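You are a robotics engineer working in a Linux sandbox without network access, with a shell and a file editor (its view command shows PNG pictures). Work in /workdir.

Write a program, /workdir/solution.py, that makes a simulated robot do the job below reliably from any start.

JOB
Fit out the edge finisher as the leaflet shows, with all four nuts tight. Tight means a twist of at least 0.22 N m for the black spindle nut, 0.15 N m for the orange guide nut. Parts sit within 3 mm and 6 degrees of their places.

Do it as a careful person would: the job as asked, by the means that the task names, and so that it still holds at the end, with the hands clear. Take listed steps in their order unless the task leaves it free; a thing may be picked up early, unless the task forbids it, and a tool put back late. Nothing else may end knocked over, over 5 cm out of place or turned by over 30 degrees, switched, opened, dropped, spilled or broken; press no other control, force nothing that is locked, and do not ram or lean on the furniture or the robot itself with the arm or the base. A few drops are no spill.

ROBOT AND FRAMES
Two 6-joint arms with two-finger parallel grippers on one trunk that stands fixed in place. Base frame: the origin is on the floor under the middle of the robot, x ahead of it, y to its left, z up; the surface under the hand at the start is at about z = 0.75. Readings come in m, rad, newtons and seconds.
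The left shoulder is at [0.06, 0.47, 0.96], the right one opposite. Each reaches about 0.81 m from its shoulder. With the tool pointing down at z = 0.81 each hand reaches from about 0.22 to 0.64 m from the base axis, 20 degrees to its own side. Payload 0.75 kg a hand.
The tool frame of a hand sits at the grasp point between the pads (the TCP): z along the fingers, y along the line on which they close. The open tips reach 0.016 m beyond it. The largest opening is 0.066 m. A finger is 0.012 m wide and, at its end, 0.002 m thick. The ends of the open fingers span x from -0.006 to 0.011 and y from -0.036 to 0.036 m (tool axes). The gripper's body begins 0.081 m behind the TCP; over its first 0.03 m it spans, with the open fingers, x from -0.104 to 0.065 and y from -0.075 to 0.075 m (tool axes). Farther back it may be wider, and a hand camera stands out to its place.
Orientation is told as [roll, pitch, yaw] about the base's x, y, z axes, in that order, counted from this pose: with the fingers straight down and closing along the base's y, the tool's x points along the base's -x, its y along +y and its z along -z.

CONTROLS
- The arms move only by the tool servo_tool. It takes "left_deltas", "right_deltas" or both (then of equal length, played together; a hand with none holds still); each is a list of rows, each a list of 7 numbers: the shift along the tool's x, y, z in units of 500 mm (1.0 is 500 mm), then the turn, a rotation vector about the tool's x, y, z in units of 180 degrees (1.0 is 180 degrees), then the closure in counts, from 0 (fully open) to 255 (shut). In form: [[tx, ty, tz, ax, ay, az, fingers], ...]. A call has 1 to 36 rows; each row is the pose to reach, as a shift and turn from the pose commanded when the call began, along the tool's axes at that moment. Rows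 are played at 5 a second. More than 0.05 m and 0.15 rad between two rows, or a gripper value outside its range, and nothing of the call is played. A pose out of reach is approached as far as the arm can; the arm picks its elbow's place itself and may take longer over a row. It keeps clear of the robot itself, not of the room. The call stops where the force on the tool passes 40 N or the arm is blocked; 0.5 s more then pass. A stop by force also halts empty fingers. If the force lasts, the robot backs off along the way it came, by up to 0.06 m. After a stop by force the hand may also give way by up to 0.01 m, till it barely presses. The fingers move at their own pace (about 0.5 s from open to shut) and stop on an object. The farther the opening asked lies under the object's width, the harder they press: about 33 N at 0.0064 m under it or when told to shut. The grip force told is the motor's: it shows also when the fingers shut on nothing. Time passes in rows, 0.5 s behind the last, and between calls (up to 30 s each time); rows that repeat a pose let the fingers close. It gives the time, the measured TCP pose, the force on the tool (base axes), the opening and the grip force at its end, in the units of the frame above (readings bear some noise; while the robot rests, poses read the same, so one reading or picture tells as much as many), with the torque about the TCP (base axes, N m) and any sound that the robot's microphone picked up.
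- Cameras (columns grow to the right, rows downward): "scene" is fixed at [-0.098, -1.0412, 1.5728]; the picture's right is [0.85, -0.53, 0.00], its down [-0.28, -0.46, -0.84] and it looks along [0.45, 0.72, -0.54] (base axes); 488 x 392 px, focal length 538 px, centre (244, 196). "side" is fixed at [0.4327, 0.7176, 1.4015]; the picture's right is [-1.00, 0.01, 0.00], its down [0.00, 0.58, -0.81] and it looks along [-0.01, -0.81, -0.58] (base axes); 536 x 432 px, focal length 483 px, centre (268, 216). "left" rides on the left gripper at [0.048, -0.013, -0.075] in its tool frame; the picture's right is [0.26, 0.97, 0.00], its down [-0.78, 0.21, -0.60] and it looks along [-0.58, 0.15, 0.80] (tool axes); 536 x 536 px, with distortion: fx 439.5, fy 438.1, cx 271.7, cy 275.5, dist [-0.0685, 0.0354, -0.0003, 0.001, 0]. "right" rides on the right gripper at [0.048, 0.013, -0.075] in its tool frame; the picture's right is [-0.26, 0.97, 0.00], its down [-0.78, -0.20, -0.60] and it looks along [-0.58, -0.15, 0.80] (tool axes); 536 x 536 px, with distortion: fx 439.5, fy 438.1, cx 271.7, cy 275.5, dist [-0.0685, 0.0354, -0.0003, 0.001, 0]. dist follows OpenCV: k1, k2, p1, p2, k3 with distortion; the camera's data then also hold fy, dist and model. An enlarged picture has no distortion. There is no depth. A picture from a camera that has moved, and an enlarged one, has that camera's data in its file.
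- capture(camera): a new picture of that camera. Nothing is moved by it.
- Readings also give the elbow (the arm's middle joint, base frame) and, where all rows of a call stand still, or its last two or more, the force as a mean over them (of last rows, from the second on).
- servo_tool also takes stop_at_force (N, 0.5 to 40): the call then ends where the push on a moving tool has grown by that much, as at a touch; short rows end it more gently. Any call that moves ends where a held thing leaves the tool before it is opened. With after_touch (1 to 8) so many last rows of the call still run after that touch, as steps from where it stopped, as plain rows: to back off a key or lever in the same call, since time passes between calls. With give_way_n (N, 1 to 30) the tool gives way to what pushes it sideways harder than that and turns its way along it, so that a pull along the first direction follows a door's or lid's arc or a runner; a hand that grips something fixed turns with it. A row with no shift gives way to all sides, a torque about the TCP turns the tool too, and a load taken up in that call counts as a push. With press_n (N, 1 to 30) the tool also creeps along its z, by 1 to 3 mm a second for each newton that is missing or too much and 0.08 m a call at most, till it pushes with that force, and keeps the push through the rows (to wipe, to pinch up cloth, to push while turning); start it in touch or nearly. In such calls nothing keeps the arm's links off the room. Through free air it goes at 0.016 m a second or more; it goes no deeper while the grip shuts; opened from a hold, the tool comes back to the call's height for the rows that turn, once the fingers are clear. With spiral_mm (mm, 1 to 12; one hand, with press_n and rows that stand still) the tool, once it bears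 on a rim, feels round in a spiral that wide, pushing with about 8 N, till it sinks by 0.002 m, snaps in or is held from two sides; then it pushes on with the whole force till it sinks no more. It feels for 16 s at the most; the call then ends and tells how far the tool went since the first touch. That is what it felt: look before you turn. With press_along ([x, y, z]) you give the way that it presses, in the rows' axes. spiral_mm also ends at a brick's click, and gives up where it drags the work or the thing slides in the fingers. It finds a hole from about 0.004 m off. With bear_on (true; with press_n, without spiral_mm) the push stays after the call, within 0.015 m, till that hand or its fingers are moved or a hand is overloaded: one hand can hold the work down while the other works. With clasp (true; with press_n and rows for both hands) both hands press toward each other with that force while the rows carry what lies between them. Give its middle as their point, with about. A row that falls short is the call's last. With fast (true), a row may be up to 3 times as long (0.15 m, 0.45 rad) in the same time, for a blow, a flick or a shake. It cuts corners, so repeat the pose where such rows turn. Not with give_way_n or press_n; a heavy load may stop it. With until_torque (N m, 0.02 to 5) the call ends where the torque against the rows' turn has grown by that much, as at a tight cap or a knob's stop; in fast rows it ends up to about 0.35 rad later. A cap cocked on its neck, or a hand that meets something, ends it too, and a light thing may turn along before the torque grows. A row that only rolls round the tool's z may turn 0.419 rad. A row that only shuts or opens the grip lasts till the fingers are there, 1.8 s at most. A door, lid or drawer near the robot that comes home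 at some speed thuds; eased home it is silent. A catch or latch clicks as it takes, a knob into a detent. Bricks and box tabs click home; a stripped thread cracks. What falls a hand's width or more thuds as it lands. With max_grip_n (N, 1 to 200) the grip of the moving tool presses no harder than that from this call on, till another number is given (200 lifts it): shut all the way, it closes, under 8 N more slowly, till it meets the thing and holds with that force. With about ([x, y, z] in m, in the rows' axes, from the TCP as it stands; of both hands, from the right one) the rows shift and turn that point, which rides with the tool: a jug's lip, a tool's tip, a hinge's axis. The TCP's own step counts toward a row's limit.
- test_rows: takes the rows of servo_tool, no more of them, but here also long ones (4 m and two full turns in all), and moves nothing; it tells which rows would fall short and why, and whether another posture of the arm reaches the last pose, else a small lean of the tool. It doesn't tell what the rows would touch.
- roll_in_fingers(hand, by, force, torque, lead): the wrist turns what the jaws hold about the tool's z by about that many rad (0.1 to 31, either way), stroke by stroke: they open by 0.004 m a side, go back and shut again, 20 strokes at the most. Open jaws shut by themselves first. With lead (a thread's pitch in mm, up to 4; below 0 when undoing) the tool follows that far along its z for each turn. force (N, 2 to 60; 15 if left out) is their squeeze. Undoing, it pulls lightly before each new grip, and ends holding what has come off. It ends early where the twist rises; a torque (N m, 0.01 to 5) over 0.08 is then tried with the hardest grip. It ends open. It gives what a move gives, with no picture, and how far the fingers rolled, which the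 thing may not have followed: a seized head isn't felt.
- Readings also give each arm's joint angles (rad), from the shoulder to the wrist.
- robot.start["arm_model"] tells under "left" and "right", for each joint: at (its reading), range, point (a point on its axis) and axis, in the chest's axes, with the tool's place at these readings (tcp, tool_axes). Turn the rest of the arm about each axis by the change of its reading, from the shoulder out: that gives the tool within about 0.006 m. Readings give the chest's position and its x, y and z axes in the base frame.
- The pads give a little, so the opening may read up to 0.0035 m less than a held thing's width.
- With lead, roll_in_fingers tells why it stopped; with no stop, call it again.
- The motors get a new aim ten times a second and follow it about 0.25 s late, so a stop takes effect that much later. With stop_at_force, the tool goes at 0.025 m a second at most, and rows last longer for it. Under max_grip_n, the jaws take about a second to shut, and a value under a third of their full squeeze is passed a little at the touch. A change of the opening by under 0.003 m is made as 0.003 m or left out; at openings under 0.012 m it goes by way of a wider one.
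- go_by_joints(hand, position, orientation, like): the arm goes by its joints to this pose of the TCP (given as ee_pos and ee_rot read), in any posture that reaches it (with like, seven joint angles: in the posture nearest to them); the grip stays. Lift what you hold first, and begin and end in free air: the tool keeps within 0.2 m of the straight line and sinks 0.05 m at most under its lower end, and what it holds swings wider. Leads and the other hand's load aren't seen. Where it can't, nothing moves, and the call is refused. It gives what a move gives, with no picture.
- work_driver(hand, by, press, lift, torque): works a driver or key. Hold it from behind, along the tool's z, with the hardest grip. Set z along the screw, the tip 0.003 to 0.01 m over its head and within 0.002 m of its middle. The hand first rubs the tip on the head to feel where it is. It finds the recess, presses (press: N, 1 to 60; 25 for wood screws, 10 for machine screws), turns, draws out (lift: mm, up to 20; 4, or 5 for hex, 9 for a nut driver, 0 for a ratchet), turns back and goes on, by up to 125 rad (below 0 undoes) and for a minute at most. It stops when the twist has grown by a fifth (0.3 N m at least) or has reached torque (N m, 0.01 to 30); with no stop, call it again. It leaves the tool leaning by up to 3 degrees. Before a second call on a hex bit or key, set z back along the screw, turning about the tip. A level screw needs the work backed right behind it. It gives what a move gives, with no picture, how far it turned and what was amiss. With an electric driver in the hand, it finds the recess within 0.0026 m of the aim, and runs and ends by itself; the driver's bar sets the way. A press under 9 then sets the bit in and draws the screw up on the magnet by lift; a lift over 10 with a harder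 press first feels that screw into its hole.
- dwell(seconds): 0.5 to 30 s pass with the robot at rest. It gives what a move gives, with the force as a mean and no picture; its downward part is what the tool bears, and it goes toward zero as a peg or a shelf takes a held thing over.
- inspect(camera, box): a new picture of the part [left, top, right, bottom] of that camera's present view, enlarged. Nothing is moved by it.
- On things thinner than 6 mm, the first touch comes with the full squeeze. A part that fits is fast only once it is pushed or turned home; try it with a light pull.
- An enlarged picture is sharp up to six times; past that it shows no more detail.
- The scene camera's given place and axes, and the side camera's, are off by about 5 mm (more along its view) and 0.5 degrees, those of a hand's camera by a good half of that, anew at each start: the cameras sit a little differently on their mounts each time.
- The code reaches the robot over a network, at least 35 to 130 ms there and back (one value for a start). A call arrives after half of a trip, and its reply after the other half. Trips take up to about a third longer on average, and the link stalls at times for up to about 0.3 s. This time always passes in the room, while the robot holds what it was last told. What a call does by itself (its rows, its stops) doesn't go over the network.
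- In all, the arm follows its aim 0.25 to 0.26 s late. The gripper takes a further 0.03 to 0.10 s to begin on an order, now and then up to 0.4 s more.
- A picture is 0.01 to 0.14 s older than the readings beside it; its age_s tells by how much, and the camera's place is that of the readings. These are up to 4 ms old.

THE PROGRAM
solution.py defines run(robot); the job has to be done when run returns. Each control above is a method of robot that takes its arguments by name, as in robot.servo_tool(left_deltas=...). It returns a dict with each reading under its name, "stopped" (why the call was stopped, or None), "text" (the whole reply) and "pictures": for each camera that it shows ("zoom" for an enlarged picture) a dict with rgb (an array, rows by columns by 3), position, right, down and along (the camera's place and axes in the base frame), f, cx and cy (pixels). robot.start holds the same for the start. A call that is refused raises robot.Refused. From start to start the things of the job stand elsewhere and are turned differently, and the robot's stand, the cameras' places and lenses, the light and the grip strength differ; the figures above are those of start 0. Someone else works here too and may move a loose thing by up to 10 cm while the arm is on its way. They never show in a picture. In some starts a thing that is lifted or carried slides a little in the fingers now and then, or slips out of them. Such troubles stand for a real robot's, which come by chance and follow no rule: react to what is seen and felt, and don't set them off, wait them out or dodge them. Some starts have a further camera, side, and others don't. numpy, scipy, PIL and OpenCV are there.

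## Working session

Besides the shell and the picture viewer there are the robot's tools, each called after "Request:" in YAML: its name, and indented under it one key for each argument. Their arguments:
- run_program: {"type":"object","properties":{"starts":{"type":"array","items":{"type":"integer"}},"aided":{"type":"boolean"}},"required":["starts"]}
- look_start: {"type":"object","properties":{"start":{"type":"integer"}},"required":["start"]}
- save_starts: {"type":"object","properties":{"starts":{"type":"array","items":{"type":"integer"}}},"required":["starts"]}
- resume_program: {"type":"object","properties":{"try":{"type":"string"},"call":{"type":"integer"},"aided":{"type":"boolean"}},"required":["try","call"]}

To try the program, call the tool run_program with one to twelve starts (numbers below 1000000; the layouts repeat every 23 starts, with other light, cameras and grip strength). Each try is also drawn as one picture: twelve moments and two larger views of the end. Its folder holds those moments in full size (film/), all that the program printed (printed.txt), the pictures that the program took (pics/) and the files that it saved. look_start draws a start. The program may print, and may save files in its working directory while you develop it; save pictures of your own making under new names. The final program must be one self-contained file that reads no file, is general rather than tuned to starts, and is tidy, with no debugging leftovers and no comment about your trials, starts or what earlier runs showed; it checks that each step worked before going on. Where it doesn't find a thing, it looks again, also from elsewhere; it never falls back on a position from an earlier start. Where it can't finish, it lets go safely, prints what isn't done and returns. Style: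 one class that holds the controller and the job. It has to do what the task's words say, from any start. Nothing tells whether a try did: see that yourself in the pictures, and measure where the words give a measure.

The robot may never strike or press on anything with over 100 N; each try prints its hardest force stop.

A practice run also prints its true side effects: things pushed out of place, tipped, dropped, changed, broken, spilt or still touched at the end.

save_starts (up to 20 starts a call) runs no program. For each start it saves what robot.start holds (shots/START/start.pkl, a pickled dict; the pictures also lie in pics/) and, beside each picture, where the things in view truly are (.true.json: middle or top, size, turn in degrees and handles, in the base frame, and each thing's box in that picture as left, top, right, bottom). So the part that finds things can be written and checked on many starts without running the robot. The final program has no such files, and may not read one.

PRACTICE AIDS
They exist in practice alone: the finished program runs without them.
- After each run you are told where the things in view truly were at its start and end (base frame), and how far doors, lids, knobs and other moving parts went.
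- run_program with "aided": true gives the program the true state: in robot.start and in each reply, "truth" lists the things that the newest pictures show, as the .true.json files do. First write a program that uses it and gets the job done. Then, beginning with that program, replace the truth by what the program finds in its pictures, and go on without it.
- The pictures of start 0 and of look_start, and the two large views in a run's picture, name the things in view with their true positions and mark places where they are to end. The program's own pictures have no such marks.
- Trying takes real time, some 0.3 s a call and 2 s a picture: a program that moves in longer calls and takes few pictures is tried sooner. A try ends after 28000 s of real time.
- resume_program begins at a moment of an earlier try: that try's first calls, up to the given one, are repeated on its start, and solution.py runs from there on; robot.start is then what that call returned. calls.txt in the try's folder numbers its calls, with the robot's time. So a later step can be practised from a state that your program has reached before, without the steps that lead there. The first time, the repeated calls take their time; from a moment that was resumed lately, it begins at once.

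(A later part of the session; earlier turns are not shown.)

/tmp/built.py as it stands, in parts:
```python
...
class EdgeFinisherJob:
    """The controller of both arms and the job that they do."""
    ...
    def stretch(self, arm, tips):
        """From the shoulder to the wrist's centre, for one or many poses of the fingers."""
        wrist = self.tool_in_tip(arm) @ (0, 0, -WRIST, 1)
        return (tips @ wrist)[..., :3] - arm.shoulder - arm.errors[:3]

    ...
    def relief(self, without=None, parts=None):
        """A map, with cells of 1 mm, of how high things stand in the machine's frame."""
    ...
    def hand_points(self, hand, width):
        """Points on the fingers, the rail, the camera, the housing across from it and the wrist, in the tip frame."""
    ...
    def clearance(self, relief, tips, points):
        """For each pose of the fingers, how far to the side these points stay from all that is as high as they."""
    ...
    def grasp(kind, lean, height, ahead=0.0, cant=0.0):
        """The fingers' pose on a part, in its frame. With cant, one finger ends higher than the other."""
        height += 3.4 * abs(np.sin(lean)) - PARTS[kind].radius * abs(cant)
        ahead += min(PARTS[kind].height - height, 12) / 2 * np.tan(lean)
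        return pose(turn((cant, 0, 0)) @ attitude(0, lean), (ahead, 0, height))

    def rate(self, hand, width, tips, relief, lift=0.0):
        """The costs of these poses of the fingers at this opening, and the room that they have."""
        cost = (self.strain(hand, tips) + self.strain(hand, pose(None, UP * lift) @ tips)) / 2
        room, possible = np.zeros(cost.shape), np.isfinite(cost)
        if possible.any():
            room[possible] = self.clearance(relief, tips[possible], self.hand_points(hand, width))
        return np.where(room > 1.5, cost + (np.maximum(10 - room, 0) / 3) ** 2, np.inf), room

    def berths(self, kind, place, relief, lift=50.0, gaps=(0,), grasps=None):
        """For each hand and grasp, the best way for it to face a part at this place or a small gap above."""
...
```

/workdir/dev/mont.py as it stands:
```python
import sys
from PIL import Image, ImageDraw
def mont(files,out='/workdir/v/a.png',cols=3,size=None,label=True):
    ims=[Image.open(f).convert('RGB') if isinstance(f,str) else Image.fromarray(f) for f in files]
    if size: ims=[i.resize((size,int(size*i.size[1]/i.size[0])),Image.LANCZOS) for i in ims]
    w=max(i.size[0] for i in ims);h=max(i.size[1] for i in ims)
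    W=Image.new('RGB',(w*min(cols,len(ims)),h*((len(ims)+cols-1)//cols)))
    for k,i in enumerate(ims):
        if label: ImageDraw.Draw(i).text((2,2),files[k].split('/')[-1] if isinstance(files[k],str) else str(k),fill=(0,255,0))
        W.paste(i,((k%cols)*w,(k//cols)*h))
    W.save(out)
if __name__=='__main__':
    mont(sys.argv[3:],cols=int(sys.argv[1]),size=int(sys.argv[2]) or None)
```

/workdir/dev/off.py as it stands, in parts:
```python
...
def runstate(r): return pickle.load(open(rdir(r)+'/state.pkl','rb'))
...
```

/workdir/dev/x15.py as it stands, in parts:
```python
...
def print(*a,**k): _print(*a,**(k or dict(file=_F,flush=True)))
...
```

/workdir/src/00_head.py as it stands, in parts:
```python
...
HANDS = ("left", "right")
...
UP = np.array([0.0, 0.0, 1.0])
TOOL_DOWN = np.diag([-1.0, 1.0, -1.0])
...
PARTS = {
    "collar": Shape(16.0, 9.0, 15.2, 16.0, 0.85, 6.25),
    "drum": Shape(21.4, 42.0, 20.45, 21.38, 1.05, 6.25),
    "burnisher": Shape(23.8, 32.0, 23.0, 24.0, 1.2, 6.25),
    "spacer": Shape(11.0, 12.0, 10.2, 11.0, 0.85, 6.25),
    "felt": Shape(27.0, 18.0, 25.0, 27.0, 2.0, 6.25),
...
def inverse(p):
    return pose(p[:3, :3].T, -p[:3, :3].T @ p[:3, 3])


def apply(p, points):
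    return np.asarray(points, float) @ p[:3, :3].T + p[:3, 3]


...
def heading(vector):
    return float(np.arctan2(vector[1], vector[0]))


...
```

```bash
cd /workdir/dev; cat > p6.py <<'E'
from off import *
def load(n):
    j=EdgeFinisherJob.__new__(EdgeFinisherJob);j.__dict__.update(runstate(f'041_start{n}'));j.loose,j.clutter=pickle.load(open(f'/tmp/st41_{n}.pkl','rb'));return j
if __name__=='__main__':
  for n,kind,w in ((2,'orange nut',(145,-54)),(8,'orange nut',(115,-93)),(9,'spacer',(156,-51)),(7,'black nut',(130,-86)),(0,'collar',(134,41)),(10,'collar',(116,-112))):
    j=load(n);p=min([q for q in j.loose if q.kind==kind],key=lambda q:np.linalg.norm(q.place[:2,3]-w));rel=j.relief(p)
    c=apply(j.machine@p.place,UP*(PARTS[kind].height-3))
    for h in HANDS:
      out=[]
      for rolls in ([0],[-.3,.3],[-.6,.6],[-1,1],[-1.5,1.5]):
        H,T,Q=[a.ravel() for a in np.meshgrid(np.arange(-2,2,.08),np.arange(.3,1.15,.04),rolls,indexing='ij')]
        R=(Rotation.from_euler('z',H[:,None])*Rotation.from_euler('y',-T[:,None])*Rotation.from_euler('z',Q[:,None])).as_matrix()@TOOL_DOWN
        tips=np.tile(np.eye(4),(len(R),1,1));tips[:,:3,:3]=R;tips[:,:3,3]=c+(4.9*R[:,:,0]*np.sign(R[:,2:,0])+2.2*R[:,:,1]*np.sign(R[:,2:,1]))
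        cost,room=j.rate(h,0,tips,rel,30);k=cost.argmin()
        if room.any(): 
            k=k if np.isfinite(cost[k]) else np.where(room!=0,room,-99).argmax()
            pts=j.hand_points(h,0);cl=np.array([j.clearance(rel,tips[k][None],q[None])[0] for q in pts]);m=cl.argmin()
            out.append('  c%.1f room %.1f H%.2f T%.2f Q%.1f d%.0f lim %s at %s'%(cost[k],room[k],H[k],T[k],Q[k],np.linalg.norm(j.stretch(j.arm[h],tips[k])),pts[m].round(),apply(inverse(j.machine)@tips[k],pts[m]).round()))
      if out: print(n,kind,h);print('\n'.join(out))
E
python p6.py
```

```text
2 orange nut right
  c6.6 room 4.2 H1.20 T0.66 Q0.0 d596 lim [ 56.  23. -86.] at [  92. -133.   -2.]
  c2.4 room 7.6 H0.32 T0.54 Q-0.3 d590 lim [  41.   30. -165.] at [ 31. -48.  90.]
  c0.4 room 9.4 H0.56 T0.58 Q-0.6 d579 lim [ 24. -26. -89.] at [  87. -101.   19.]
  c1.0 room 13.0 H0.88 T0.58 Q-1.0 d586 lim [ 24. -65. -89.] at [  94. -144.    1.]
  c3.0 room 7.6 H1.12 T0.62 Q-1.5 d594 lim [-114.   26. -110.] at [ 235. -136.   72.]
8 orange nut left
  cinf room -4.2 H-0.96 T0.86 Q0.0 d590 lim [  46.  -23. -106.] at [ 34. -19.  -1.]
  cinf room -4.2 H-1.20 T0.94 Q0.3 d598 lim [  36.  -13. -106.] at [56. -8.  3.]
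  cinf room -5.0 H-1.20 T0.94 Q-0.6 d595 lim [   7.  -78. -125.] at [11.  2. -1.]
  cinf room -5.0 H-1.28 T0.98 Q-1.0 d598 lim [ -45.  -78. -125.] at [-1.  1.  0.]
  cinf room -5.0 H-1.28 T0.98 Q-1.5 d595 lim [ -45.  -78. -125.] at [ 20.  28. -29.]
8 orange nut right
  c7.8 room 3.5 H1.52 T1.02 Q0.0 d598 lim [  0.  24. -52.] at [  89. -134.   -8.]
  c8.0 room 3.3 H1.52 T1.10 Q-0.3 d596 lim [  0.  24. -52.] at [  90. -132.   -4.]
  cinf room -0.9 H1.52 T0.98 Q0.6 d597 lim [-15.  22. -47.] at [  86. -128.   -9.]
  c8.4 room 2.9 H1.44 T0.86 Q-1.0 d598 lim [ 20.  15. -52.] at [  90. -125.   -0.]
  c9.0 room 1.9 H1.36 T0.82 Q-1.5 d591 lim [ 26.  -6. -58.] at [  86. -134.   -3.]
9 spacer right
  c10.8 room 1.6 H1.12 T0.66 Q0.0 d598 lim [ 24.  52. -89.] at [ 79. -91.  16.]
  c3.0 room 13.2 H0.48 T0.54 Q-0.3 d597 lim [ 56.   3. -96.] at [ 67. -75.  15.]
  c0.6 room 11.4 H0.56 T0.62 Q-0.6 d582 lim [ 24. -65. -89.] at [  99. -135.   -0.]
  c0.7 room 8.4 H0.80 T0.66 Q-1.0 d580 lim [ 24. -52. -89.] at [  97. -127.   -5.]
  c1.1 room 10.6 H1.12 T0.78 Q-1.5 d585 lim [ 56.   3. -86.] at [ 84. -82.  19.]
7 black nut left
  cinf room -3.4 H-0.88 T0.62 Q0.0 d596 lim [ 56. -23. -86.] at [ 52. -32.   1.]
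  cinf room -2.6 H-0.88 T0.62 Q0.3 d596 lim [ 28.  -6. -64.] at [ 84. -55.   2.]
  c6.8 room 3.7 H-1.04 T0.66 Q0.6 d594 lim [ 26.  -6. -58.] at [ 91. -57.  -1.]
  cinf room 1.4 H-1.04 T0.66 Q1.0 d594 lim [ 28.   6. -64.] at [ 89. -51.   2.]
  cinf room -3.6 H-1.28 T0.70 Q-1.5 d598 lim [-28. -78. -89.] at [ 60.  11. -18.]
7 black nut right
  c1.3 room 8.9 H1.28 T0.58 Q0.0 d586 lim [ 16.  24. -52.] at [  96. -116.   -1.]
  c0.5 room 11.0 H1.36 T0.70 Q0.3 d577 lim [ 18.  29. -64.] at [  96. -138.   -3.]
  c0.2 room 8.7 H1.20 T0.66 Q-0.6 d571 lim [ 26.   6. -58.] at [  96. -123.   -1.]
  c0.3 room 10.6 H1.20 T0.62 Q-1.0 d578 lim [ 56.   3. -86.] at [  62. -134.   17.]
  c0.4 room 10.7 H1.20 T0.62 Q-1.5 d577 lim [-11. -16. -32.] at [ 136. -119.  -20.]
0 collar left
  cinf room -3.6 H-1.36 T1.02 Q0.0 d596 lim [ -2. -78. -89.] at [43. 96.  6.]
  cinf room -3.6 H-1.36 T1.02 Q-0.3 d596 lim [-28. -78. -89.] at [39. 94.  8.]
  cinf room -3.6 H-1.36 T0.98 Q-0.6 d597 lim [-28. -78. -89.] at [ 38. 105.  -9.]
  cinf room -3.6 H-1.36 T0.94 Q-1.0 d598 lim [-28. -78. -89.] at [ 47. 124. -31.]
  cinf room -3.6 H-1.20 T0.78 Q-1.5 d597 lim [-28. -65. -89.] at [ 62. 126. -25.]
0 collar right
  c1.2 room 11.1 H1.44 T0.66 Q0.0 d585 lim [ 18.  30. -72.] at [ 99. -10.   3.]
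  c0.3 room 8.9 H1.12 T0.54 Q-0.3 d576 lim [ 16.  24. -52.] at [96. 28. -3.]
  c0.1 room 10.4 H1.20 T0.58 Q-0.6 d576 lim [ 28.   6. -64.] at [98.  5. -0.]
  c0.1 room 9.4 H1.12 T0.62 Q-1.0 d565 lim [ 28.  -6. -64.] at [97.  3. -3.]
  c2.5 room 10.4 H1.04 T0.42 Q-1.5 d593 lim [ 18. -29. -64.] at [98.  2.  1.]
10 collar right
  c0.6 room 10.3 H1.52 T0.70 Q0.0 d575 lim [  0.  22. -47.] at [  95. -137.   -7.]
  c0.4 room 10.5 H1.52 T0.90 Q-0.3 d565 lim [  0.  20. -42.] at [  95. -137.  -11.]
  c0.3 room 9.9 H1.52 T0.94 Q-0.6 d567 lim [ 12.  18. -37.] at [  94. -137.  -20.]
  c0.2 room 8.9 H1.52 T0.86 Q-1.0 d571 lim [ 15.  22. -47.] at [  94. -136.   -4.]
  c0.0 room 9.9 H1.44 T0.70 Q-1.5 d569 lim [ 23.   5. -52.] at [  94. -138.   -2.]
```

```bash
cd /workdir/dev; cat > p7.py <<'E'
from p6 import *
for n in (10,7,1):
    j=load(n);p=[q for q in j.loose if q.kind=='jar'][0];rel=j.relief(p)
    for height in (32,34):
      for aheads,cants in (((0,5,9),(-.2,-.1,0,.1,.2)),((0,5,9),(-.3,.3)),((12,),(-.2,-.1,0,.1,.2)),((0,5,9),(0,))):
        G=[(lean,a,c) for lean in np.arange(.2,.7,.02) for a in aheads for c in cants]
        ws=j.berths('jar',p.place,rel,grasps=[(j.grasp('jar',l,height,a,c),0) for l,a,c in G]);k=int(np.argmin([w.cost for w in ws]));w=ws[k];tip=j.machine@w.place@w.grasp
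        pts=j.hand_points(w.hand,41);cl=np.array([j.clearance(rel,tip[None],q[None])[0] for q in pts]);m=cl.argmin()
        print(n,height,w.hand,np.round(G[k%len(G)],2),'c %.1f room %.1f yaw %.2f d %.0f'%(w.cost,cl[m],heading(w.place[:,0]),np.linalg.norm(j.stretch(j.arm[w.hand],tip))),pts[m].round(),apply(inverse(j.machine)@tip,pts[m]).round())
E
python p7.py
```

```text
10 32 right [0.5 9.  0.2] c 6.5 room 3.9 yaw 0.35 d 593 [ 15.  23. -27.] [90. 11. -1.]
10 32 right [0.46 9.   0.3 ] c 4.5 room 5.9 yaw 0.35 d 595 [ 15.  23. -27.] [92.  9.  0.]
10 32 right [ 0.52 12.    0.2 ] c 7.4 room 3.2 yaw 0.35 d 592 [  41.    0. -165.] [ 22. -61.  99.]
10 32 left [0.2 0.  0. ] c inf room 8.1 yaw 0.00 d 723 [ 13.  23. -22.] [94. 20. -0.]
10 34 right [0.5 9.  0.2] c 3.2 room 7.1 yaw 0.35 d 592 [ 13.  23. -22.] [93. 12. -2.]
10 34 right [0.46 9.   0.3 ] c 2.7 room 9.1 yaw 0.35 d 594 [ 13.  23. -22.] [95. 10. -1.]
10 34 right [ 0.52 12.    0.2 ] c 4.0 room 5.9 yaw 0.35 d 592 [ 15.  23. -27.] [92. 12.  1.]
10 34 left [0.2 0.  0. ] c inf room 10.3 yaw 0.00 d 723 [ 11.  22. -17.] [96. 20. -3.]
7 32 left [ 0.26  9.   -0.2 ] c 2.4 room 6.1 yaw -0.17 d 580 [ 13. -23. -22.] [ 92. -19.  -0.]
7 32 left [ 0.22  9.   -0.3 ] c 1.8 room 6.5 yaw -0.17 d 578 [ 18.  24. -37.] [93. 33. -1.]
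7 32 left [ 0.32 12.   -0.2 ] c 0.6 room 8.1 yaw -0.17 d 573 [ 13. -23. -22.] [ 94. -20.  -1.]
7 32 left [0.36 9.   0.  ] c 3.2 room 7.1 yaw 0.00 d 591 [ 13.  23. -22.] [93. 20. -3.]
7 34 left [ 0.26  9.   -0.2 ] c 1.3 room 7.7 yaw -0.17 d 580 [ 16.  24. -32.] [94. 28.  1.]
7 34 left [ 0.2  9.  -0.3] c 0.9 room 9.3 yaw -0.17 d 582 [ 11. -22. -17.] [ 95. -18.  -2.]
7 34 left [ 0.3 12.  -0.2] c 0.4 room 9.7 yaw -0.17 d 576 [ 16.  24. -32.] [96. 28.  0.]
7 34 left [0.42 9.   0.  ] c 2.6 room 6.1 yaw 0.00 d 582 [ 13.  23. -22.] [92. 20. -2.]
1 32 left [ 0.5  9.  -0.2] c 0.7 room 9.1 yaw 0.00 d 579 [ 22. -25. -47.] [ 90. 104.  14.]
1 32 left [ 0.48  9.   -0.3 ] c 0.1 room 10.1 yaw -0.35 d 572 [ 22. -25. -47.] [ 88. 118.  14.]
1 32 left [ 0.52 12.   -0.2 ] c 0.3 room 9.1 yaw -0.17 d 575 [ 22. -25. -47.] [ 90. 109.  13.]
1 32 left [0.68 0.   0.  ] c 6.4 room 4.1 yaw -1.57 d 593 [  0. -32. -22.] [ 88. 134.  -1.]
1 34 left [ 0.5  9.  -0.2] c 0.3 room 10.3 yaw -0.17 d 575 [ 20. -25. -42.] [ 91. 108.  12.]
1 34 left [ 0.5  9.  -0.3] c 0.0 room 11.5 yaw -0.35 d 568 [ 20. -25. -42.] [ 90. 117.  12.]
1 34 left [ 0.56 12.   -0.2 ] c 0.3 room 10.1 yaw 0.00 d 574 [ 22. -25. -47.] [ 91. 103.  13.]
1 34 left [0.68 0.   0.  ] c 5.8 room 4.5 yaw -1.57 d 592 [  0. -30. -17.] [ 90. 131.  -3.]
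```

```bash
cd /workdir; ls; ls src dev | head -100; wc -l src/*; cat src/00_head.py src/10_arm.py
```

```text
__pycache__
dev
pics
runs
shots
solution.py
src
start0
v
dev:
a1.pkl
a1.py
a2.pkl
a2.py
a3.py
a4.py
a5.py
a6.py
a7.py
a8.py
base.py
chk.py
closeups.py
coarse.py
cover.py
d1.py
d2.py
d3.py
d4.py
dump.py
e1.py
e2.py
e3.py
e4.py
e5.py
e6.py
e7.py
e8.py
ed.py
g1.py
g2.py
g3.py
hook.py
lag.py
lag2.py
lag3.py
lag4.py
lag5.py
lag6.py
mk.sh
mont.py
mpose.pkl
off.py
p1.py
p2.py
p3.py
p4.py
p5.py
p6.py
p7.py
plot.py
polar.py
q1.py
r1.py
res.sh
shape.py
shape2.py
st.py
st2.py
t1.py
t2.py
t3.py
t4.py
t5.py
t6.py
t7.py
tri.py
trk.py
x1.py
x10.py
x11.py
x12.py
x13.py
x14.py
x15.py
x2.py
x3.py
x4.py
x5.py
x6.py
x7.py
x8.py
x9.py
xlib.py

src:
00_head.py
10_arm.py
20_fit.py
30_parts.py
35_survey.py
40_room.py
45_plan.py
50_hands.py
60_job.py
  277 src/00_head.py
  237 src/10_arm.py
  347 src/20_fit.py
   46 src/30_parts.py
  155 src/35_survey.py
  129 src/40_room.py
  149 src/45_plan.py
  245 src/50_hands.py
   76 src/60_job.py
 1661 total
"""Fit out the edge finisher as its leaflet shows.

Lengths are in mm, angles in rad. Poses are 4 x 4 matrices. "World" is the robot's base frame as the
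hand cameras see it. A hand's pose is that of its tip frame: the tool's axes, midway between the
ends of the fingers.
"""
from collections import namedtuple
from types import SimpleNamespace

import cv2
import numpy as np
from scipy.spatial.transform import Rotation

HANDS = ("left", "right")
JOINTS = [0, 1, 3, 4, 5, 6]            # the entries of a joint reading that move
UP = np.array([0.0, 0.0, 1.0])
TOOL_DOWN = np.diag([-1.0, 1.0, -1.0])
TABLE = 750.0
WRIST = 200.0                          # from the wrist's centre to the tool's grasp point
REACH = 600.0                          # farthest the wrist's centre is sent from the shoulder
TRUNK = 143.0                          # a hand stays ahead of this x
LOOKOUT_HEIGHT = 1035.0
OPEN = 66.0
TIP = np.array([3.5, 0.0, 16.0])       # the ends of the fingers in the tool frame
CORNER = np.array([4.9, 0.0, 0.0])     # the lowest point of the shut fingers when they lean, in the tip frame

# The machine's frame: in the middle of its top plate, x toward its back, y to the left.
PLATE_HEIGHT = 52.0
PLATE = (81.4, 126.6)
BODY = (85.0, 130.0)
POSTS = {                              # x, y, radius, height
    "short spindle": (12.2, 50.0, 5.0, 74.0),
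    "long spindle": (12.2, -50.0, 5.0, 94.0),
    "left stud": (-59.8, 95.0, 3.0, 25.6),
    "right stud": (-59.8, -95.0, 3.0, 25.6),
}
ROUND_SOCKET = (58.2, 103.0, 21.7, 13.5)
SQUARE_SOCKET = (60.1, -106.0, 14.7, 16.0)
SITES = {**POSTS, "round socket": ROUND_SOCKET, "square socket": SQUARE_SOCKET, "studs": (-59.8, 0.0, 3.0, 25.6)}
SWITCH = (-89.0, -98.0, 7.0, 17.0, -12.0)      # x, y, half sizes and top of the room that the fingers leave it
PITCH = {"black nut": 1.5, "orange nut": 1.0}
TIGHT = {"black nut": 0.22, "orange nut": 0.15}    # N m
WRIST_FRICTION = 0.06                  # N m; it shows in the readings of the twist

# A part's frame lies in the middle of its underside. Its radius is half its width if it is not round.
# The face of its top ends in a bevel that drops to the rim; the mouth is the radius of its hole at the top.
Shape = namedtuple("Shape", "radius height face rim drop mouth")
PARTS = {
    "collar": Shape(16.0, 9.0, 15.2, 16.0, 0.85, 6.25),
    "drum": Shape(21.4, 42.0, 20.45, 21.38, 1.05, 6.25),
    "burnisher": Shape(23.8, 32.0, 23.0, 24.0, 1.2, 6.25),
    "spacer": Shape(11.0, 12.0, 10.2, 11.0, 0.85, 6.25),
    "felt": Shape(27.0, 18.0, 25.0, 27.0, 2.0, 6.25),
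    "black nut": Shape(17.0, 16.0, 16.05, 0.0, 0.0, 5.95),
    "orange nut": Shape(12.5, 16.0, 11.5, 0.0, 0.0, 3.95),
    "jar": Shape(16.5, 40.0, 16.0, 17.0, 1.15, 0.0),
    "wax": Shape(10.0, 55.0, 9.65, 0.0, 0.5, 0.0),
    "guide": Shape(12.0, 12.0, 11.9, 0.0, 0.1, 4.0),
}
GUIDE_HALF_LENGTH = 110.0
GUIDE_HOLE = 95.0
GRIPS = {                              # how far above a part's underside the fingers may end, the best first
    "collar": (2.5,), "drum": (17.0, 26.0, 34.0), "burnisher": (13.0, 24.0), "spacer": (3.5,), "felt": (6.0, 10.0),
    "black nut": (5.0, 9.0), "orange nut": (5.0, 9.0), "jar": (21.0, 32.0), "wax": (29.0, 43.0), "guide": (3.5,),
}
FULL_GRIP = 200.0                      # N, as a limit on the squeeze
SQUEEZE = {"felt": 7.0}                # the limit for what is soft
LEANS = (0.0, 0.1, 0.2, 0.3, 0.4, 0.5, 0.6, -0.15, -0.3)
SLACK = 4.0                            # the least gap between an open finger and a part
EASY = 5.0                             # a grasp that costs more is worth moving the part beforehand

# Colours, counted from that of the table's wood: ranges of log brightness, log red / green, log green / blue.
WOOD = ((-0.9, 0.35), (-0.05, 0.05), (-0.09, 0.09))
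BENCH = ((-0.5, 0.15), (-0.24, -0.19), (-0.36, -0.3))
DARK = ((-1.3, -0.4), (-0.22, -0.13), (-0.35, -0.24))
CREAM = ((0.15, 0.7), (-0.2, -0.11), (-0.28, -0.17))
YELLOW = ((-0.7, 0.6), (-0.1, 0.1), (0.2, 0.6))
TINTS = {
    "collar": ((-0.3, 1.0), (-0.24, -0.13), (-0.37, -0.24)),
    "drum": DARK,
    "burnisher": ((-1.1, -0.1), (-0.08, 0.35), (-0.3, -0.09)),
    "spacer": YELLOW,
    "felt": CREAM,
    "black nut": DARK,
    "orange nut": ((-0.6, 0.2), (0.2, 0.5), (0.1, 0.9)),
    "jar": ((-0.7, 0.2), (-0.8, -0.33), (-1.0, -0.52)),
    "wax": YELLOW,
    "guide": CREAM,
}

# The job: each part with its place in the machine's frame, in the leaflet's order.
Step = namedtuple("Step", "kind site seat")
STEPS = [
    Step("jar", "round socket", 0.0), Step("wax", "square socket", 0.0),
    Step("collar", "short spindle", 0.0), Step("collar", "long spindle", 0.0),
    Step("drum", "short spindle", 9.0), Step("burnisher", "long spindle", 9.0),
    Step("spacer", "long spindle", 41.0),
    Step("felt", "long spindle", 53.0),
    Step("collar", "short spindle", 51.0), Step("collar", "long spindle", 71.0),
    Step("black nut", "short spindle", 60.0), Step("black nut", "long spindle", 80.0),
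    Step("guide", "studs", 0.0),
    Step("orange nut", "left stud", 12.0), Step("orange nut", "right stud", 12.0),
]

ATTEMPTS = 6                           # at each step
MAP = (380, 480)                       # half the size of the maps of the table, which lie in the machine's frame


class Setback(Exception):
    """A step did not work out."""


# ---------------------------------------------------------------------------------------- geometry

def turn(vector):
    return cv2.Rodrigues(np.asarray(vector, float).reshape(3))[0]


def turn_vector(rotation):
    return Rotation.from_matrix(rotation).as_rotvec()


def pose(rotation=None, position=(0, 0, 0)):
    result = np.eye(4)
    result[:3, 3] = position
    if rotation is not None:
        result[:3, :3] = rotation
    return result


def inverse(p):
    return pose(p[:3, :3].T, -p[:3, :3].T @ p[:3, 3])


def apply(p, points):
    return np.asarray(points, float) @ p[:3, :3].T + p[:3, 3]


def shifted(p, shift):
    return pose(p[:3, :3], p[:3, 3] + shift)


def nudge(step):
    """The pose of a small shift and turn, given as six numbers."""
    return pose(turn(step[3:]), step[:3])


def difference(a, b):
    """The shift and turn from a to b, in a's axes."""
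    relative = inverse(a) @ b
    return np.r_[relative[:3, 3], turn_vector(relative[:3, :3])]


def between(a, b, share):
    return a @ nudge(difference(a, b) * share)


def steps_between(a, b, shift, angle):
    """How many steps of this size at most lead from one pose to another."""
    step = difference(a, b)
    return int(max(np.linalg.norm(step[:3]) / shift, np.linalg.norm(step[3:]) / angle)) + 1


def attitude(yaw, lean):
    """Fingers closing level, leaning from straight down toward the direction yaw."""
    return turn(UP * yaw) @ turn([0, -lean, 0]) @ TOOL_DOWN


def wrap(angle, period=2 * np.pi):
    return (angle + period / 2) % period - period / 2


def levelled(p, z):
    """The same place and heading, upright and at this height."""
    return pose(turn(UP * heading(p[:, 0])), (p[0, 3], p[1, 3], z))


def heading(vector):
    return float(np.arctan2(vector[1], vector[0]))


def along(angle):
    return np.array([np.cos(angle), np.sin(angle), 0.0])


def lattice(extent, step):
    """Points that fill a box of these half sizes round the origin."""
    axes = [np.arange(-round(half / step), round(half / step) + 1) * step for half in extent]
    return np.stack(np.meshgrid(*axes, indexing="ij"), -1).reshape(-1, len(axes))


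def segment(a, b, count):
    """Points on a straight edge, with its direction."""
    a, b = np.asarray(a, float), np.asarray(b, float)
    share = (np.arange(count) + 0.5) / count
    return a + share[:, None] * (b - a), np.tile((b - a) / np.linalg.norm(b - a), (count, 1))


def arc(centre, radius, z, start, end, count):
    """Points on a level arc, with its direction."""
    angle = start + (np.arange(count) + 0.5) / count * (end - start)
    cos, sin = np.cos(angle), np.sin(angle)
    points = np.stack([centre[0] + radius * cos, centre[1] + radius * sin, np.full(count, z)], 1)
    return points, np.stack([-sin, cos, np.zeros(count)], 1)


def cylinder_outline(eye, centre, radius, low, high, count):
    """The near foot, a side, the far rim and the other side of an upright cylinder."""
    offset = eye[:2] - centre[:2]
    middle = heading(offset)
    half = np.arccos(min(radius / max(np.linalg.norm(offset), 1e-6), 0.999))
    first, second = (np.asarray(centre[:2]) + radius * along(middle + s * half)[:2] for s in (1, -1))
    side = max(2, int((high - low) / 4))
    return [arc(centre, radius, low, middle - half, middle + half, count),
            segment([*first, low], [*first, high], side),
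            arc(centre, radius, high, middle + half, middle - half + 2 * np.pi, count),
            segment([*second, high], [*second, low], side)]


def box_outline(eye, centre, half, low, high, spacing):
    """The outline of an upright box, and the near edges of its top."""
    corners = [np.asarray(centre[:2]) + np.multiply(half, s) for s in ((1, -1), (1, 1), (-1, 1), (-1, -1))]
    facing = [(eye[:2] - c) @ along(i * np.pi / 2)[:2] > 0 for i, c in enumerate(corners)]
    outline, creases = [], []
    for i, a in enumerate(corners):
        b = corners[(i + 1) % 4]
        count = max(2, int(np.linalg.norm(b - a) / spacing))
        z, following = (low if facing[k % 4] else high for k in (i, i + 1))
        outline.append(segment([*a, z], [*b, z], count))
        if facing[i]:
            creases.append(segment([*a, high], [*b, high], count))
        if following != z:
            outline.append(segment([*b, z], [*b, following], max(2, int((high - low) / spacing))))
    return outline, creases


def gather(edges):
    """Join (edge, polarity) pairs. Polarity: 1 lighter inside, -1 darker inside, 0 any contrast."""
    return (np.vstack([e[0] for e, _ in edges]), np.vstack([e[1] for e, _ in edges]),
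            np.concatenate([np.full(len(e[0]), p) for e, p in edges]))


def hidden(points, eye, centre, radius, low, high):
    """Which points an upright cylinder hides from the eye."""
    rays = eye - points
    rise = np.where(np.abs(rays[:, 2]) < 1e-6, 1e-6, rays[:, 2])
    first, last = (np.clip((z - points[:, 2]) / rise, 0, 1) for z in (low, high))
    nearest = ((np.asarray(centre[:2]) - points[:, :2]) * rays[:, :2]).sum(1) / ((rays[:, :2] ** 2).sum(1) + 1e-9)
    nearest = np.clip(nearest, first, last)
    gap = np.linalg.norm(points[:, :2] + nearest[:, None] * rays[:, :2] - centre[:2], axis=1)
    return (gap < radius) & (last > first)


def behind_machine(points, eye):
    """Which points the machine's body hides from the eye."""
    rays = eye - points
    rays[np.abs(rays) < 1e-6] = 1e-6
    low, high = ((corner - points) / rays for corner in ((-BODY[0], -BODY[1], -PLATE_HEIGHT), (*BODY, 0)))
    return np.maximum(np.minimum(low, high).max(-1), 0) < np.maximum(low, high).min(-1)


def disc(radius):
    return cv2.getStructuringElement(cv2.MORPH_ELLIPSE, (2 * radius + 1, 2 * radius + 1))


def agreement(tints, ranges):
    """How well colours lie within these ranges, from 0 to 1."""
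    low, high = np.transpose(ranges).astype("f4")
    excess = np.maximum(low - tints, tints - high) / np.float32([0.15, 0.04, 0.05])
    return np.clip(1 - excess.max(-1), 0, 1)


def sample(image, pixels):
    return cv2.remap(image, pixels[..., 0].astype("f4"), pixels[..., 1].astype("f4"), cv2.INTER_LINEAR,
                     borderMode=cv2.BORDER_REPLICATE)


class EdgeFinisherJob:
    """The controller of both arms and the job that they do."""

    def __init__(self, robot):
        self.robot = robot
        self.reading = robot.start
        self.arm = {hand: self.describe_arm(hand) for hand in HANDS}
        self.machine = None
        self.sightings = []            # pictures of the machine, for the calibration
        self.fitted = []               # the parts that are on the machine
        self.loose = []                # the parts that lie about
        self.clutter = np.full(np.multiply(MAP, 2) + 1, -PLATE_HEIGHT, "f4")     # the height of other things

    # ------------------------------------------------------------------------------------ kinematics

    def describe_arm(self, hand):
        model = self.robot.start["arm_model"][hand]
        chest = 1000 * np.array(self.robot.start["chest position"])
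        axes = np.array(model["axis"])[JOINTS]
        points = 1000 * np.array(model["point"])[JOINTS] + chest
        tool = pose(Rotation.from_matrix(np.array(model["tool_axes"]).T).as_matrix(),
                    1000 * np.array(model["tcp"]) + chest)
        mount = inverse(tool) @ self.given_pose(self.robot.start["pictures"][hand])
        arm = SimpleNamespace(
            axes=axes / np.linalg.norm(axes, axis=1)[:, None], points=points, tool=tool,
            at=np.array(model["at"])[JOINTS], limits=np.array(model["range"])[JOINTS], shoulder=points[1],
            side=1 if hand == "left" else -1, mount=mount, tip=inverse(mount) @ pose(None, TIP),
            errors=np.zeros(17), lead=np.zeros(6), reviews=0, closure=0, held=None, parked=False)
        arm.aim = self.aim_for(arm, arm.at, arm.lead)
        return arm

    @staticmethod
    def forward(arm, angles):
        """The tool's pose as the motors tell it, and the joints' axes and points on them."""
        moved, axes, points = np.eye(4), np.empty((6, 3)), np.empty((6, 3))
        for i in range(6):
            axes[i], points[i] = moved[:3, :3] @ arm.axes[i], apply(moved, arm.points[i])
            rotation = turn(arm.axes[i] * (angles[i] - arm.at[i]))
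            moved = moved @ pose(rotation, arm.points[i] - rotation @ arm.points[i])
        return moved @ arm.tool, axes, points

    def jacobian(self, arm, angles):
        tool, axes, points = self.forward(arm, angles)
        return tool, np.vstack([np.cross(axes, tool[:3, 3] - points).T, axes.T])

    def solve(self, arm, target, angles):
        """The joint angles for a tool pose, nearest to the given ones."""
        scale = np.array([1, 1, 1, WRIST, WRIST, WRIST])
        for _ in range(40):
            tool, jacobian = self.jacobian(arm, angles)
            error = scale * np.r_[target[:3, 3] - tool[:3, 3], turn_vector(target[:3, :3] @ tool[:3, :3].T)]
            if np.abs(error).max() < 0.01:
                break
            jacobian = jacobian * scale[:, None]
            step = np.linalg.solve(jacobian.T @ jacobian + np.eye(6), jacobian.T @ error)
            angles = angles + step * min(1.0, 0.3 / np.abs(step).max())
            angles[2] = max(angles[2], 0.25)
        return angles

    def read_tool(self, hand):
        rotation = Rotation.from_euler("xyz", self.reading[hand + "_ee_rot"]).as_matrix() @ TOOL_DOWN
        return pose(rotation, 1000 * np.array(self.reading[hand + "_ee_pos"]))

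    def read_angles(self, hand):
        return self.solve(self.arm[hand], self.read_tool(hand), np.array(self.reading[hand + "_joint angles"])[JOINTS])

    def opening(self, hand):
        return 1000 * self.reading[hand + "_grip_width"]

    def deviation(self, arm, angles):
        """What turns a pose told by the motors into the true one: the base's shift and tilt, the joints' offsets."""
        _, axes, points = self.forward(arm, angles)
        result = pose(None, arm.errors[:3])
        for axis, point, error in zip([(1, 0, 0), (0, 1, 0), *axes], [points[0], points[0], *points], arm.errors[3:11]):
            rotation = turn(np.multiply(axis, error))
            result = result @ pose(rotation, point - rotation @ point)
        return result

    def camera_pose(self, arm, tool, angles):
        return self.deviation(arm, angles) @ tool @ arm.mount @ nudge(arm.errors[11:])

    def tip_pose(self, hand):
        arm = self.arm[hand]
        return self.camera_pose(arm, self.read_tool(hand), self.read_angles(hand)) @ arm.tip

    def angles_for(self, arm, tip, angles):
        """The joint readings at which the fingers truly have this pose, or the nearest within reach."""
        tool = self.within_reach(arm, tip) @ self.tool_in_tip(arm)
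        for _ in range(2):
            angles = self.solve(arm, inverse(self.deviation(arm, angles)) @ tool, angles)
        return angles

    @staticmethod
    def tool_in_tip(arm):
        return inverse(arm.mount @ nudge(arm.errors[11:]) @ arm.tip)

    def stretch(self, arm, tips):
        """From the shoulder to the wrist's centre, for one or many poses of the fingers."""
        wrist = self.tool_in_tip(arm) @ (0, 0, -WRIST, 1)
        return (tips @ wrist)[..., :3] - arm.shoulder - arm.errors[:3]

    @staticmethod
    def room_to_trunk(tips):
        hull = np.array([(x, y, z, 1) for x in (-108, 62) for y in (-75, 75) for z in (-97, -235)])
        return (tips[..., 0, :] @ hull.T).min(-1) - TRUNK

    def within_reach(self, arm, tip):
        """The nearest pose of the fingers at this height that the arm can take."""
        wrist = self.stretch(arm, tip)
        room = np.sqrt(max(REACH ** 2 - wrist[2] ** 2, 1.0)) / np.linalg.norm(wrist[:2])
        tip = shifted(tip, np.r_[wrist[:2] * min(room - 1, 0), 0])
        return shifted(tip, (max(-self.room_to_trunk(tip), 0), 0, 0))

    # ---------------------------------------------------------------------------------------- motion

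    def friction(self, arm, angles):
        """How far each joint's aim lies from it at rest, and the half width of its dead band."""
        stretch = np.linalg.norm((self.forward(arm, angles)[2][4] - arm.shoulder)[:2]) / 1000
        return (np.array([0, -0.058 * stretch, -0.006, 0, 0, 0]),
                np.array([0.0026, 0.006 + 0.029 * stretch, 0.0075, 0.002, 0.004, 0.003]))

    def aim_for(self, arm, angles, lead):
        """The aim at which the joints rest at these angles; lead tells where each is in its dead band, from -1 to 1."""
        sag, band = self.friction(arm, angles)
        return self.forward(arm, np.clip(angles + sag + band * lead, arm.limits[:, 0] + 0.05, arm.limits[:, 1] - 0.05))[0]

    def call(self, name, **arguments):
        reply = getattr(self.robot, name)(**arguments)
        if "left_ee_pos" in reply:
            self.reading = reply
        return reply

    def play(self, hand, aims, **options):
        """Send a hand's aim through these poses and keep track of it. Tells why it was stopped, if it was."""
        arm = self.arm[hand]
        for first in range(0, len(aims), 36):
            steps = [difference(arm.aim, aim) for aim in aims[first:first + 36]]
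            rows = [[*(step[:3] / 500).tolist(), *(step[3:] / np.pi).tolist(), arm.closure] for step in steps]
            stopped = self.call("servo_tool", **{hand + "_deltas": rows}, **options)["stopped"]
            if stopped:
                arm.lead, arm.reviews = np.zeros(6), 0
                arm.aim = self.aim_for(arm, self.read_angles(hand), arm.lead)
                return stopped
            arm.aim = arm.aim @ nudge(steps[-1])
        return None

    def follow(self, hand, tips, pace=40.0, free=True, **options):
        """Move the fingers through these poses, by pace per row, with the joints' friction allowed for."""
        arm = self.arm[hand]
        arm.parked = False
        angles, last, aims = self.read_angles(hand), self.tip_pose(hand), [arm.aim]
        for tip in tips:
            count = steps_between(last, tip, pace, pace / 330)
            for k in range(count):
                following = self.angles_for(arm, between(last, tip, (k + 1) / count), angles)
                arm.lead, angles = np.clip(arm.lead + (following - angles) / 0.0015, -1, 1), following
                start, end = aims[-1], self.aim_for(arm, angles, arm.lead)
                rows = steps_between(start, end, 45, 0.135)
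                aims += [between(start, end, (row + 1) / rows) for row in range(rows)]
            last = tip
        stopped = self.play(hand, aims[1:] + aims[-1:], **options)
        if free and not stopped:
            arm.reviews = min(arm.reviews + 1, 7)
            arm.aim = between(arm.aim, self.aim_for(arm, self.read_angles(hand), arm.lead), 1 / arm.reviews)
        return stopped

    def trim(self, hand, shift):
        """A small shift of the fingers, by the shift of the aim that comes nearest to it through the dead bands."""
        arm = self.arm[hand]
        angles = self.read_angles(hand)
        sag, band = self.friction(arm, angles)
        tool, jacobian = self.jacobian(arm, angles)
        motion = jacobian[:3] + np.cross(jacobian[3:].T, tool[:3, :3] @ TIP).T
        response = np.linalg.inv(self.jacobian(arm, angles + sag + band * arm.lead)[1])[:, :3]
        best = np.asarray(shift, float)
        for size in ((6, 6, 14), (1.5, 1.5, 4), (0.3, 0.3, 1)):
            tries = best + lattice((1, 1, 1), 1 / 6) * size
            lead = band * arm.lead + tries @ response.T
            moved = (lead - np.clip(lead, -band, band)) @ motion.T
            best = tries[((((moved - shift) * (1, 1, 0.4)) ** 2).sum(1) + 0.002 * (tries ** 2).sum(1)).argmin()]
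        if not self.play(hand, [shifted(arm.aim, best)] * 2):
            moved = (self.read_angles(hand) - angles) / band
            arm.lead = np.clip(arm.lead + response @ best / band - moved, -1, 1)
            arm.lead += (np.sign(moved) - arm.lead) * np.minimum(np.abs(moved), 1)

    def overtravel(self, hand):
        """How far the aim lies below the fingers beyond what sag and friction account for."""
        arm = self.arm[hand]
        angles = self.read_angles(hand)
        sag, band = self.friction(arm, angles)
        lag = self.solve(arm, arm.aim, angles) - angles - sag
        return -self.jacobian(arm, angles)[1][2] @ (lag - np.clip(lag, -band, band))

    def settle(self, hand, tip, point=(0, 0, 0), level=0.5, height=1.5, angle=0.02):
        """Bring a point that rides with the fingers to where it is in the pose tip. Tells what is missing.

        Each move scatters by about a millimetre, so the limits widen as the attempts go on.
        """
        for attempt in range(24):
            now = self.tip_pose(hand)
            error, slack = apply(tip, point) - apply(now, point), 1 + (attempt / 9) ** 2
            askew = np.linalg.norm(difference(now, tip)[3:])
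            if attempt < 3 and (askew > angle or np.linalg.norm(error[:2]) > 4 or abs(error[2]) > 5 + height):
                self.follow(hand, [tip], pace=10)
            elif np.linalg.norm(error[:2]) > level * slack or abs(error[2]) > height * slack ** 0.5:
                self.trim(hand, np.clip(0.85 * error, -4, 4))
            else:
                break
        return apply(tip, point) - apply(self.tip_pose(hand), point)

    def sink(self, hand, goal, point, push=7.0, guided=np.inf):
        """Lower a point that rides with the fingers to the goal, and tell how far above it stays.

        It is not steered on the last, guided part of its way.
        """
        limit, sidesteps, left = max(self.overtravel(hand), 0) + push, 4, []
        for _ in range(30):
            error = goal - apply(self.tip_pose(hand), point)
            if error[2] > -0.8 or self.overtravel(hand) > limit or (len(left) > 4 and left[-5] + error[2] < 0.6):
                break
            sideways = np.clip(0.85 * error[:2], -2, 2) * (-error[2] > guided)
            if sidesteps and np.linalg.norm(sideways) > 0.8:
                sidesteps -= 1
                self.trim(hand, np.r_[sideways, 0])
            else:
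                left.append(-error[2])
                self.trim(hand, np.r_[sideways, max(error[2], -2.5)])
        return apply(self.tip_pose(hand), point)[2] - goal[2]

    def ask_opening(self, hand, width):
        """The fingers go to this opening during the next move."""
        self.arm[hand].closure = int(np.clip(round(255 * (1 - width / OPEN)), 0, 255))

    def set_opening(self, hand, width, **options):
        self.ask_opening(hand, width)
        self.play(hand, [self.arm[hand].aim] * 2, **options)
```

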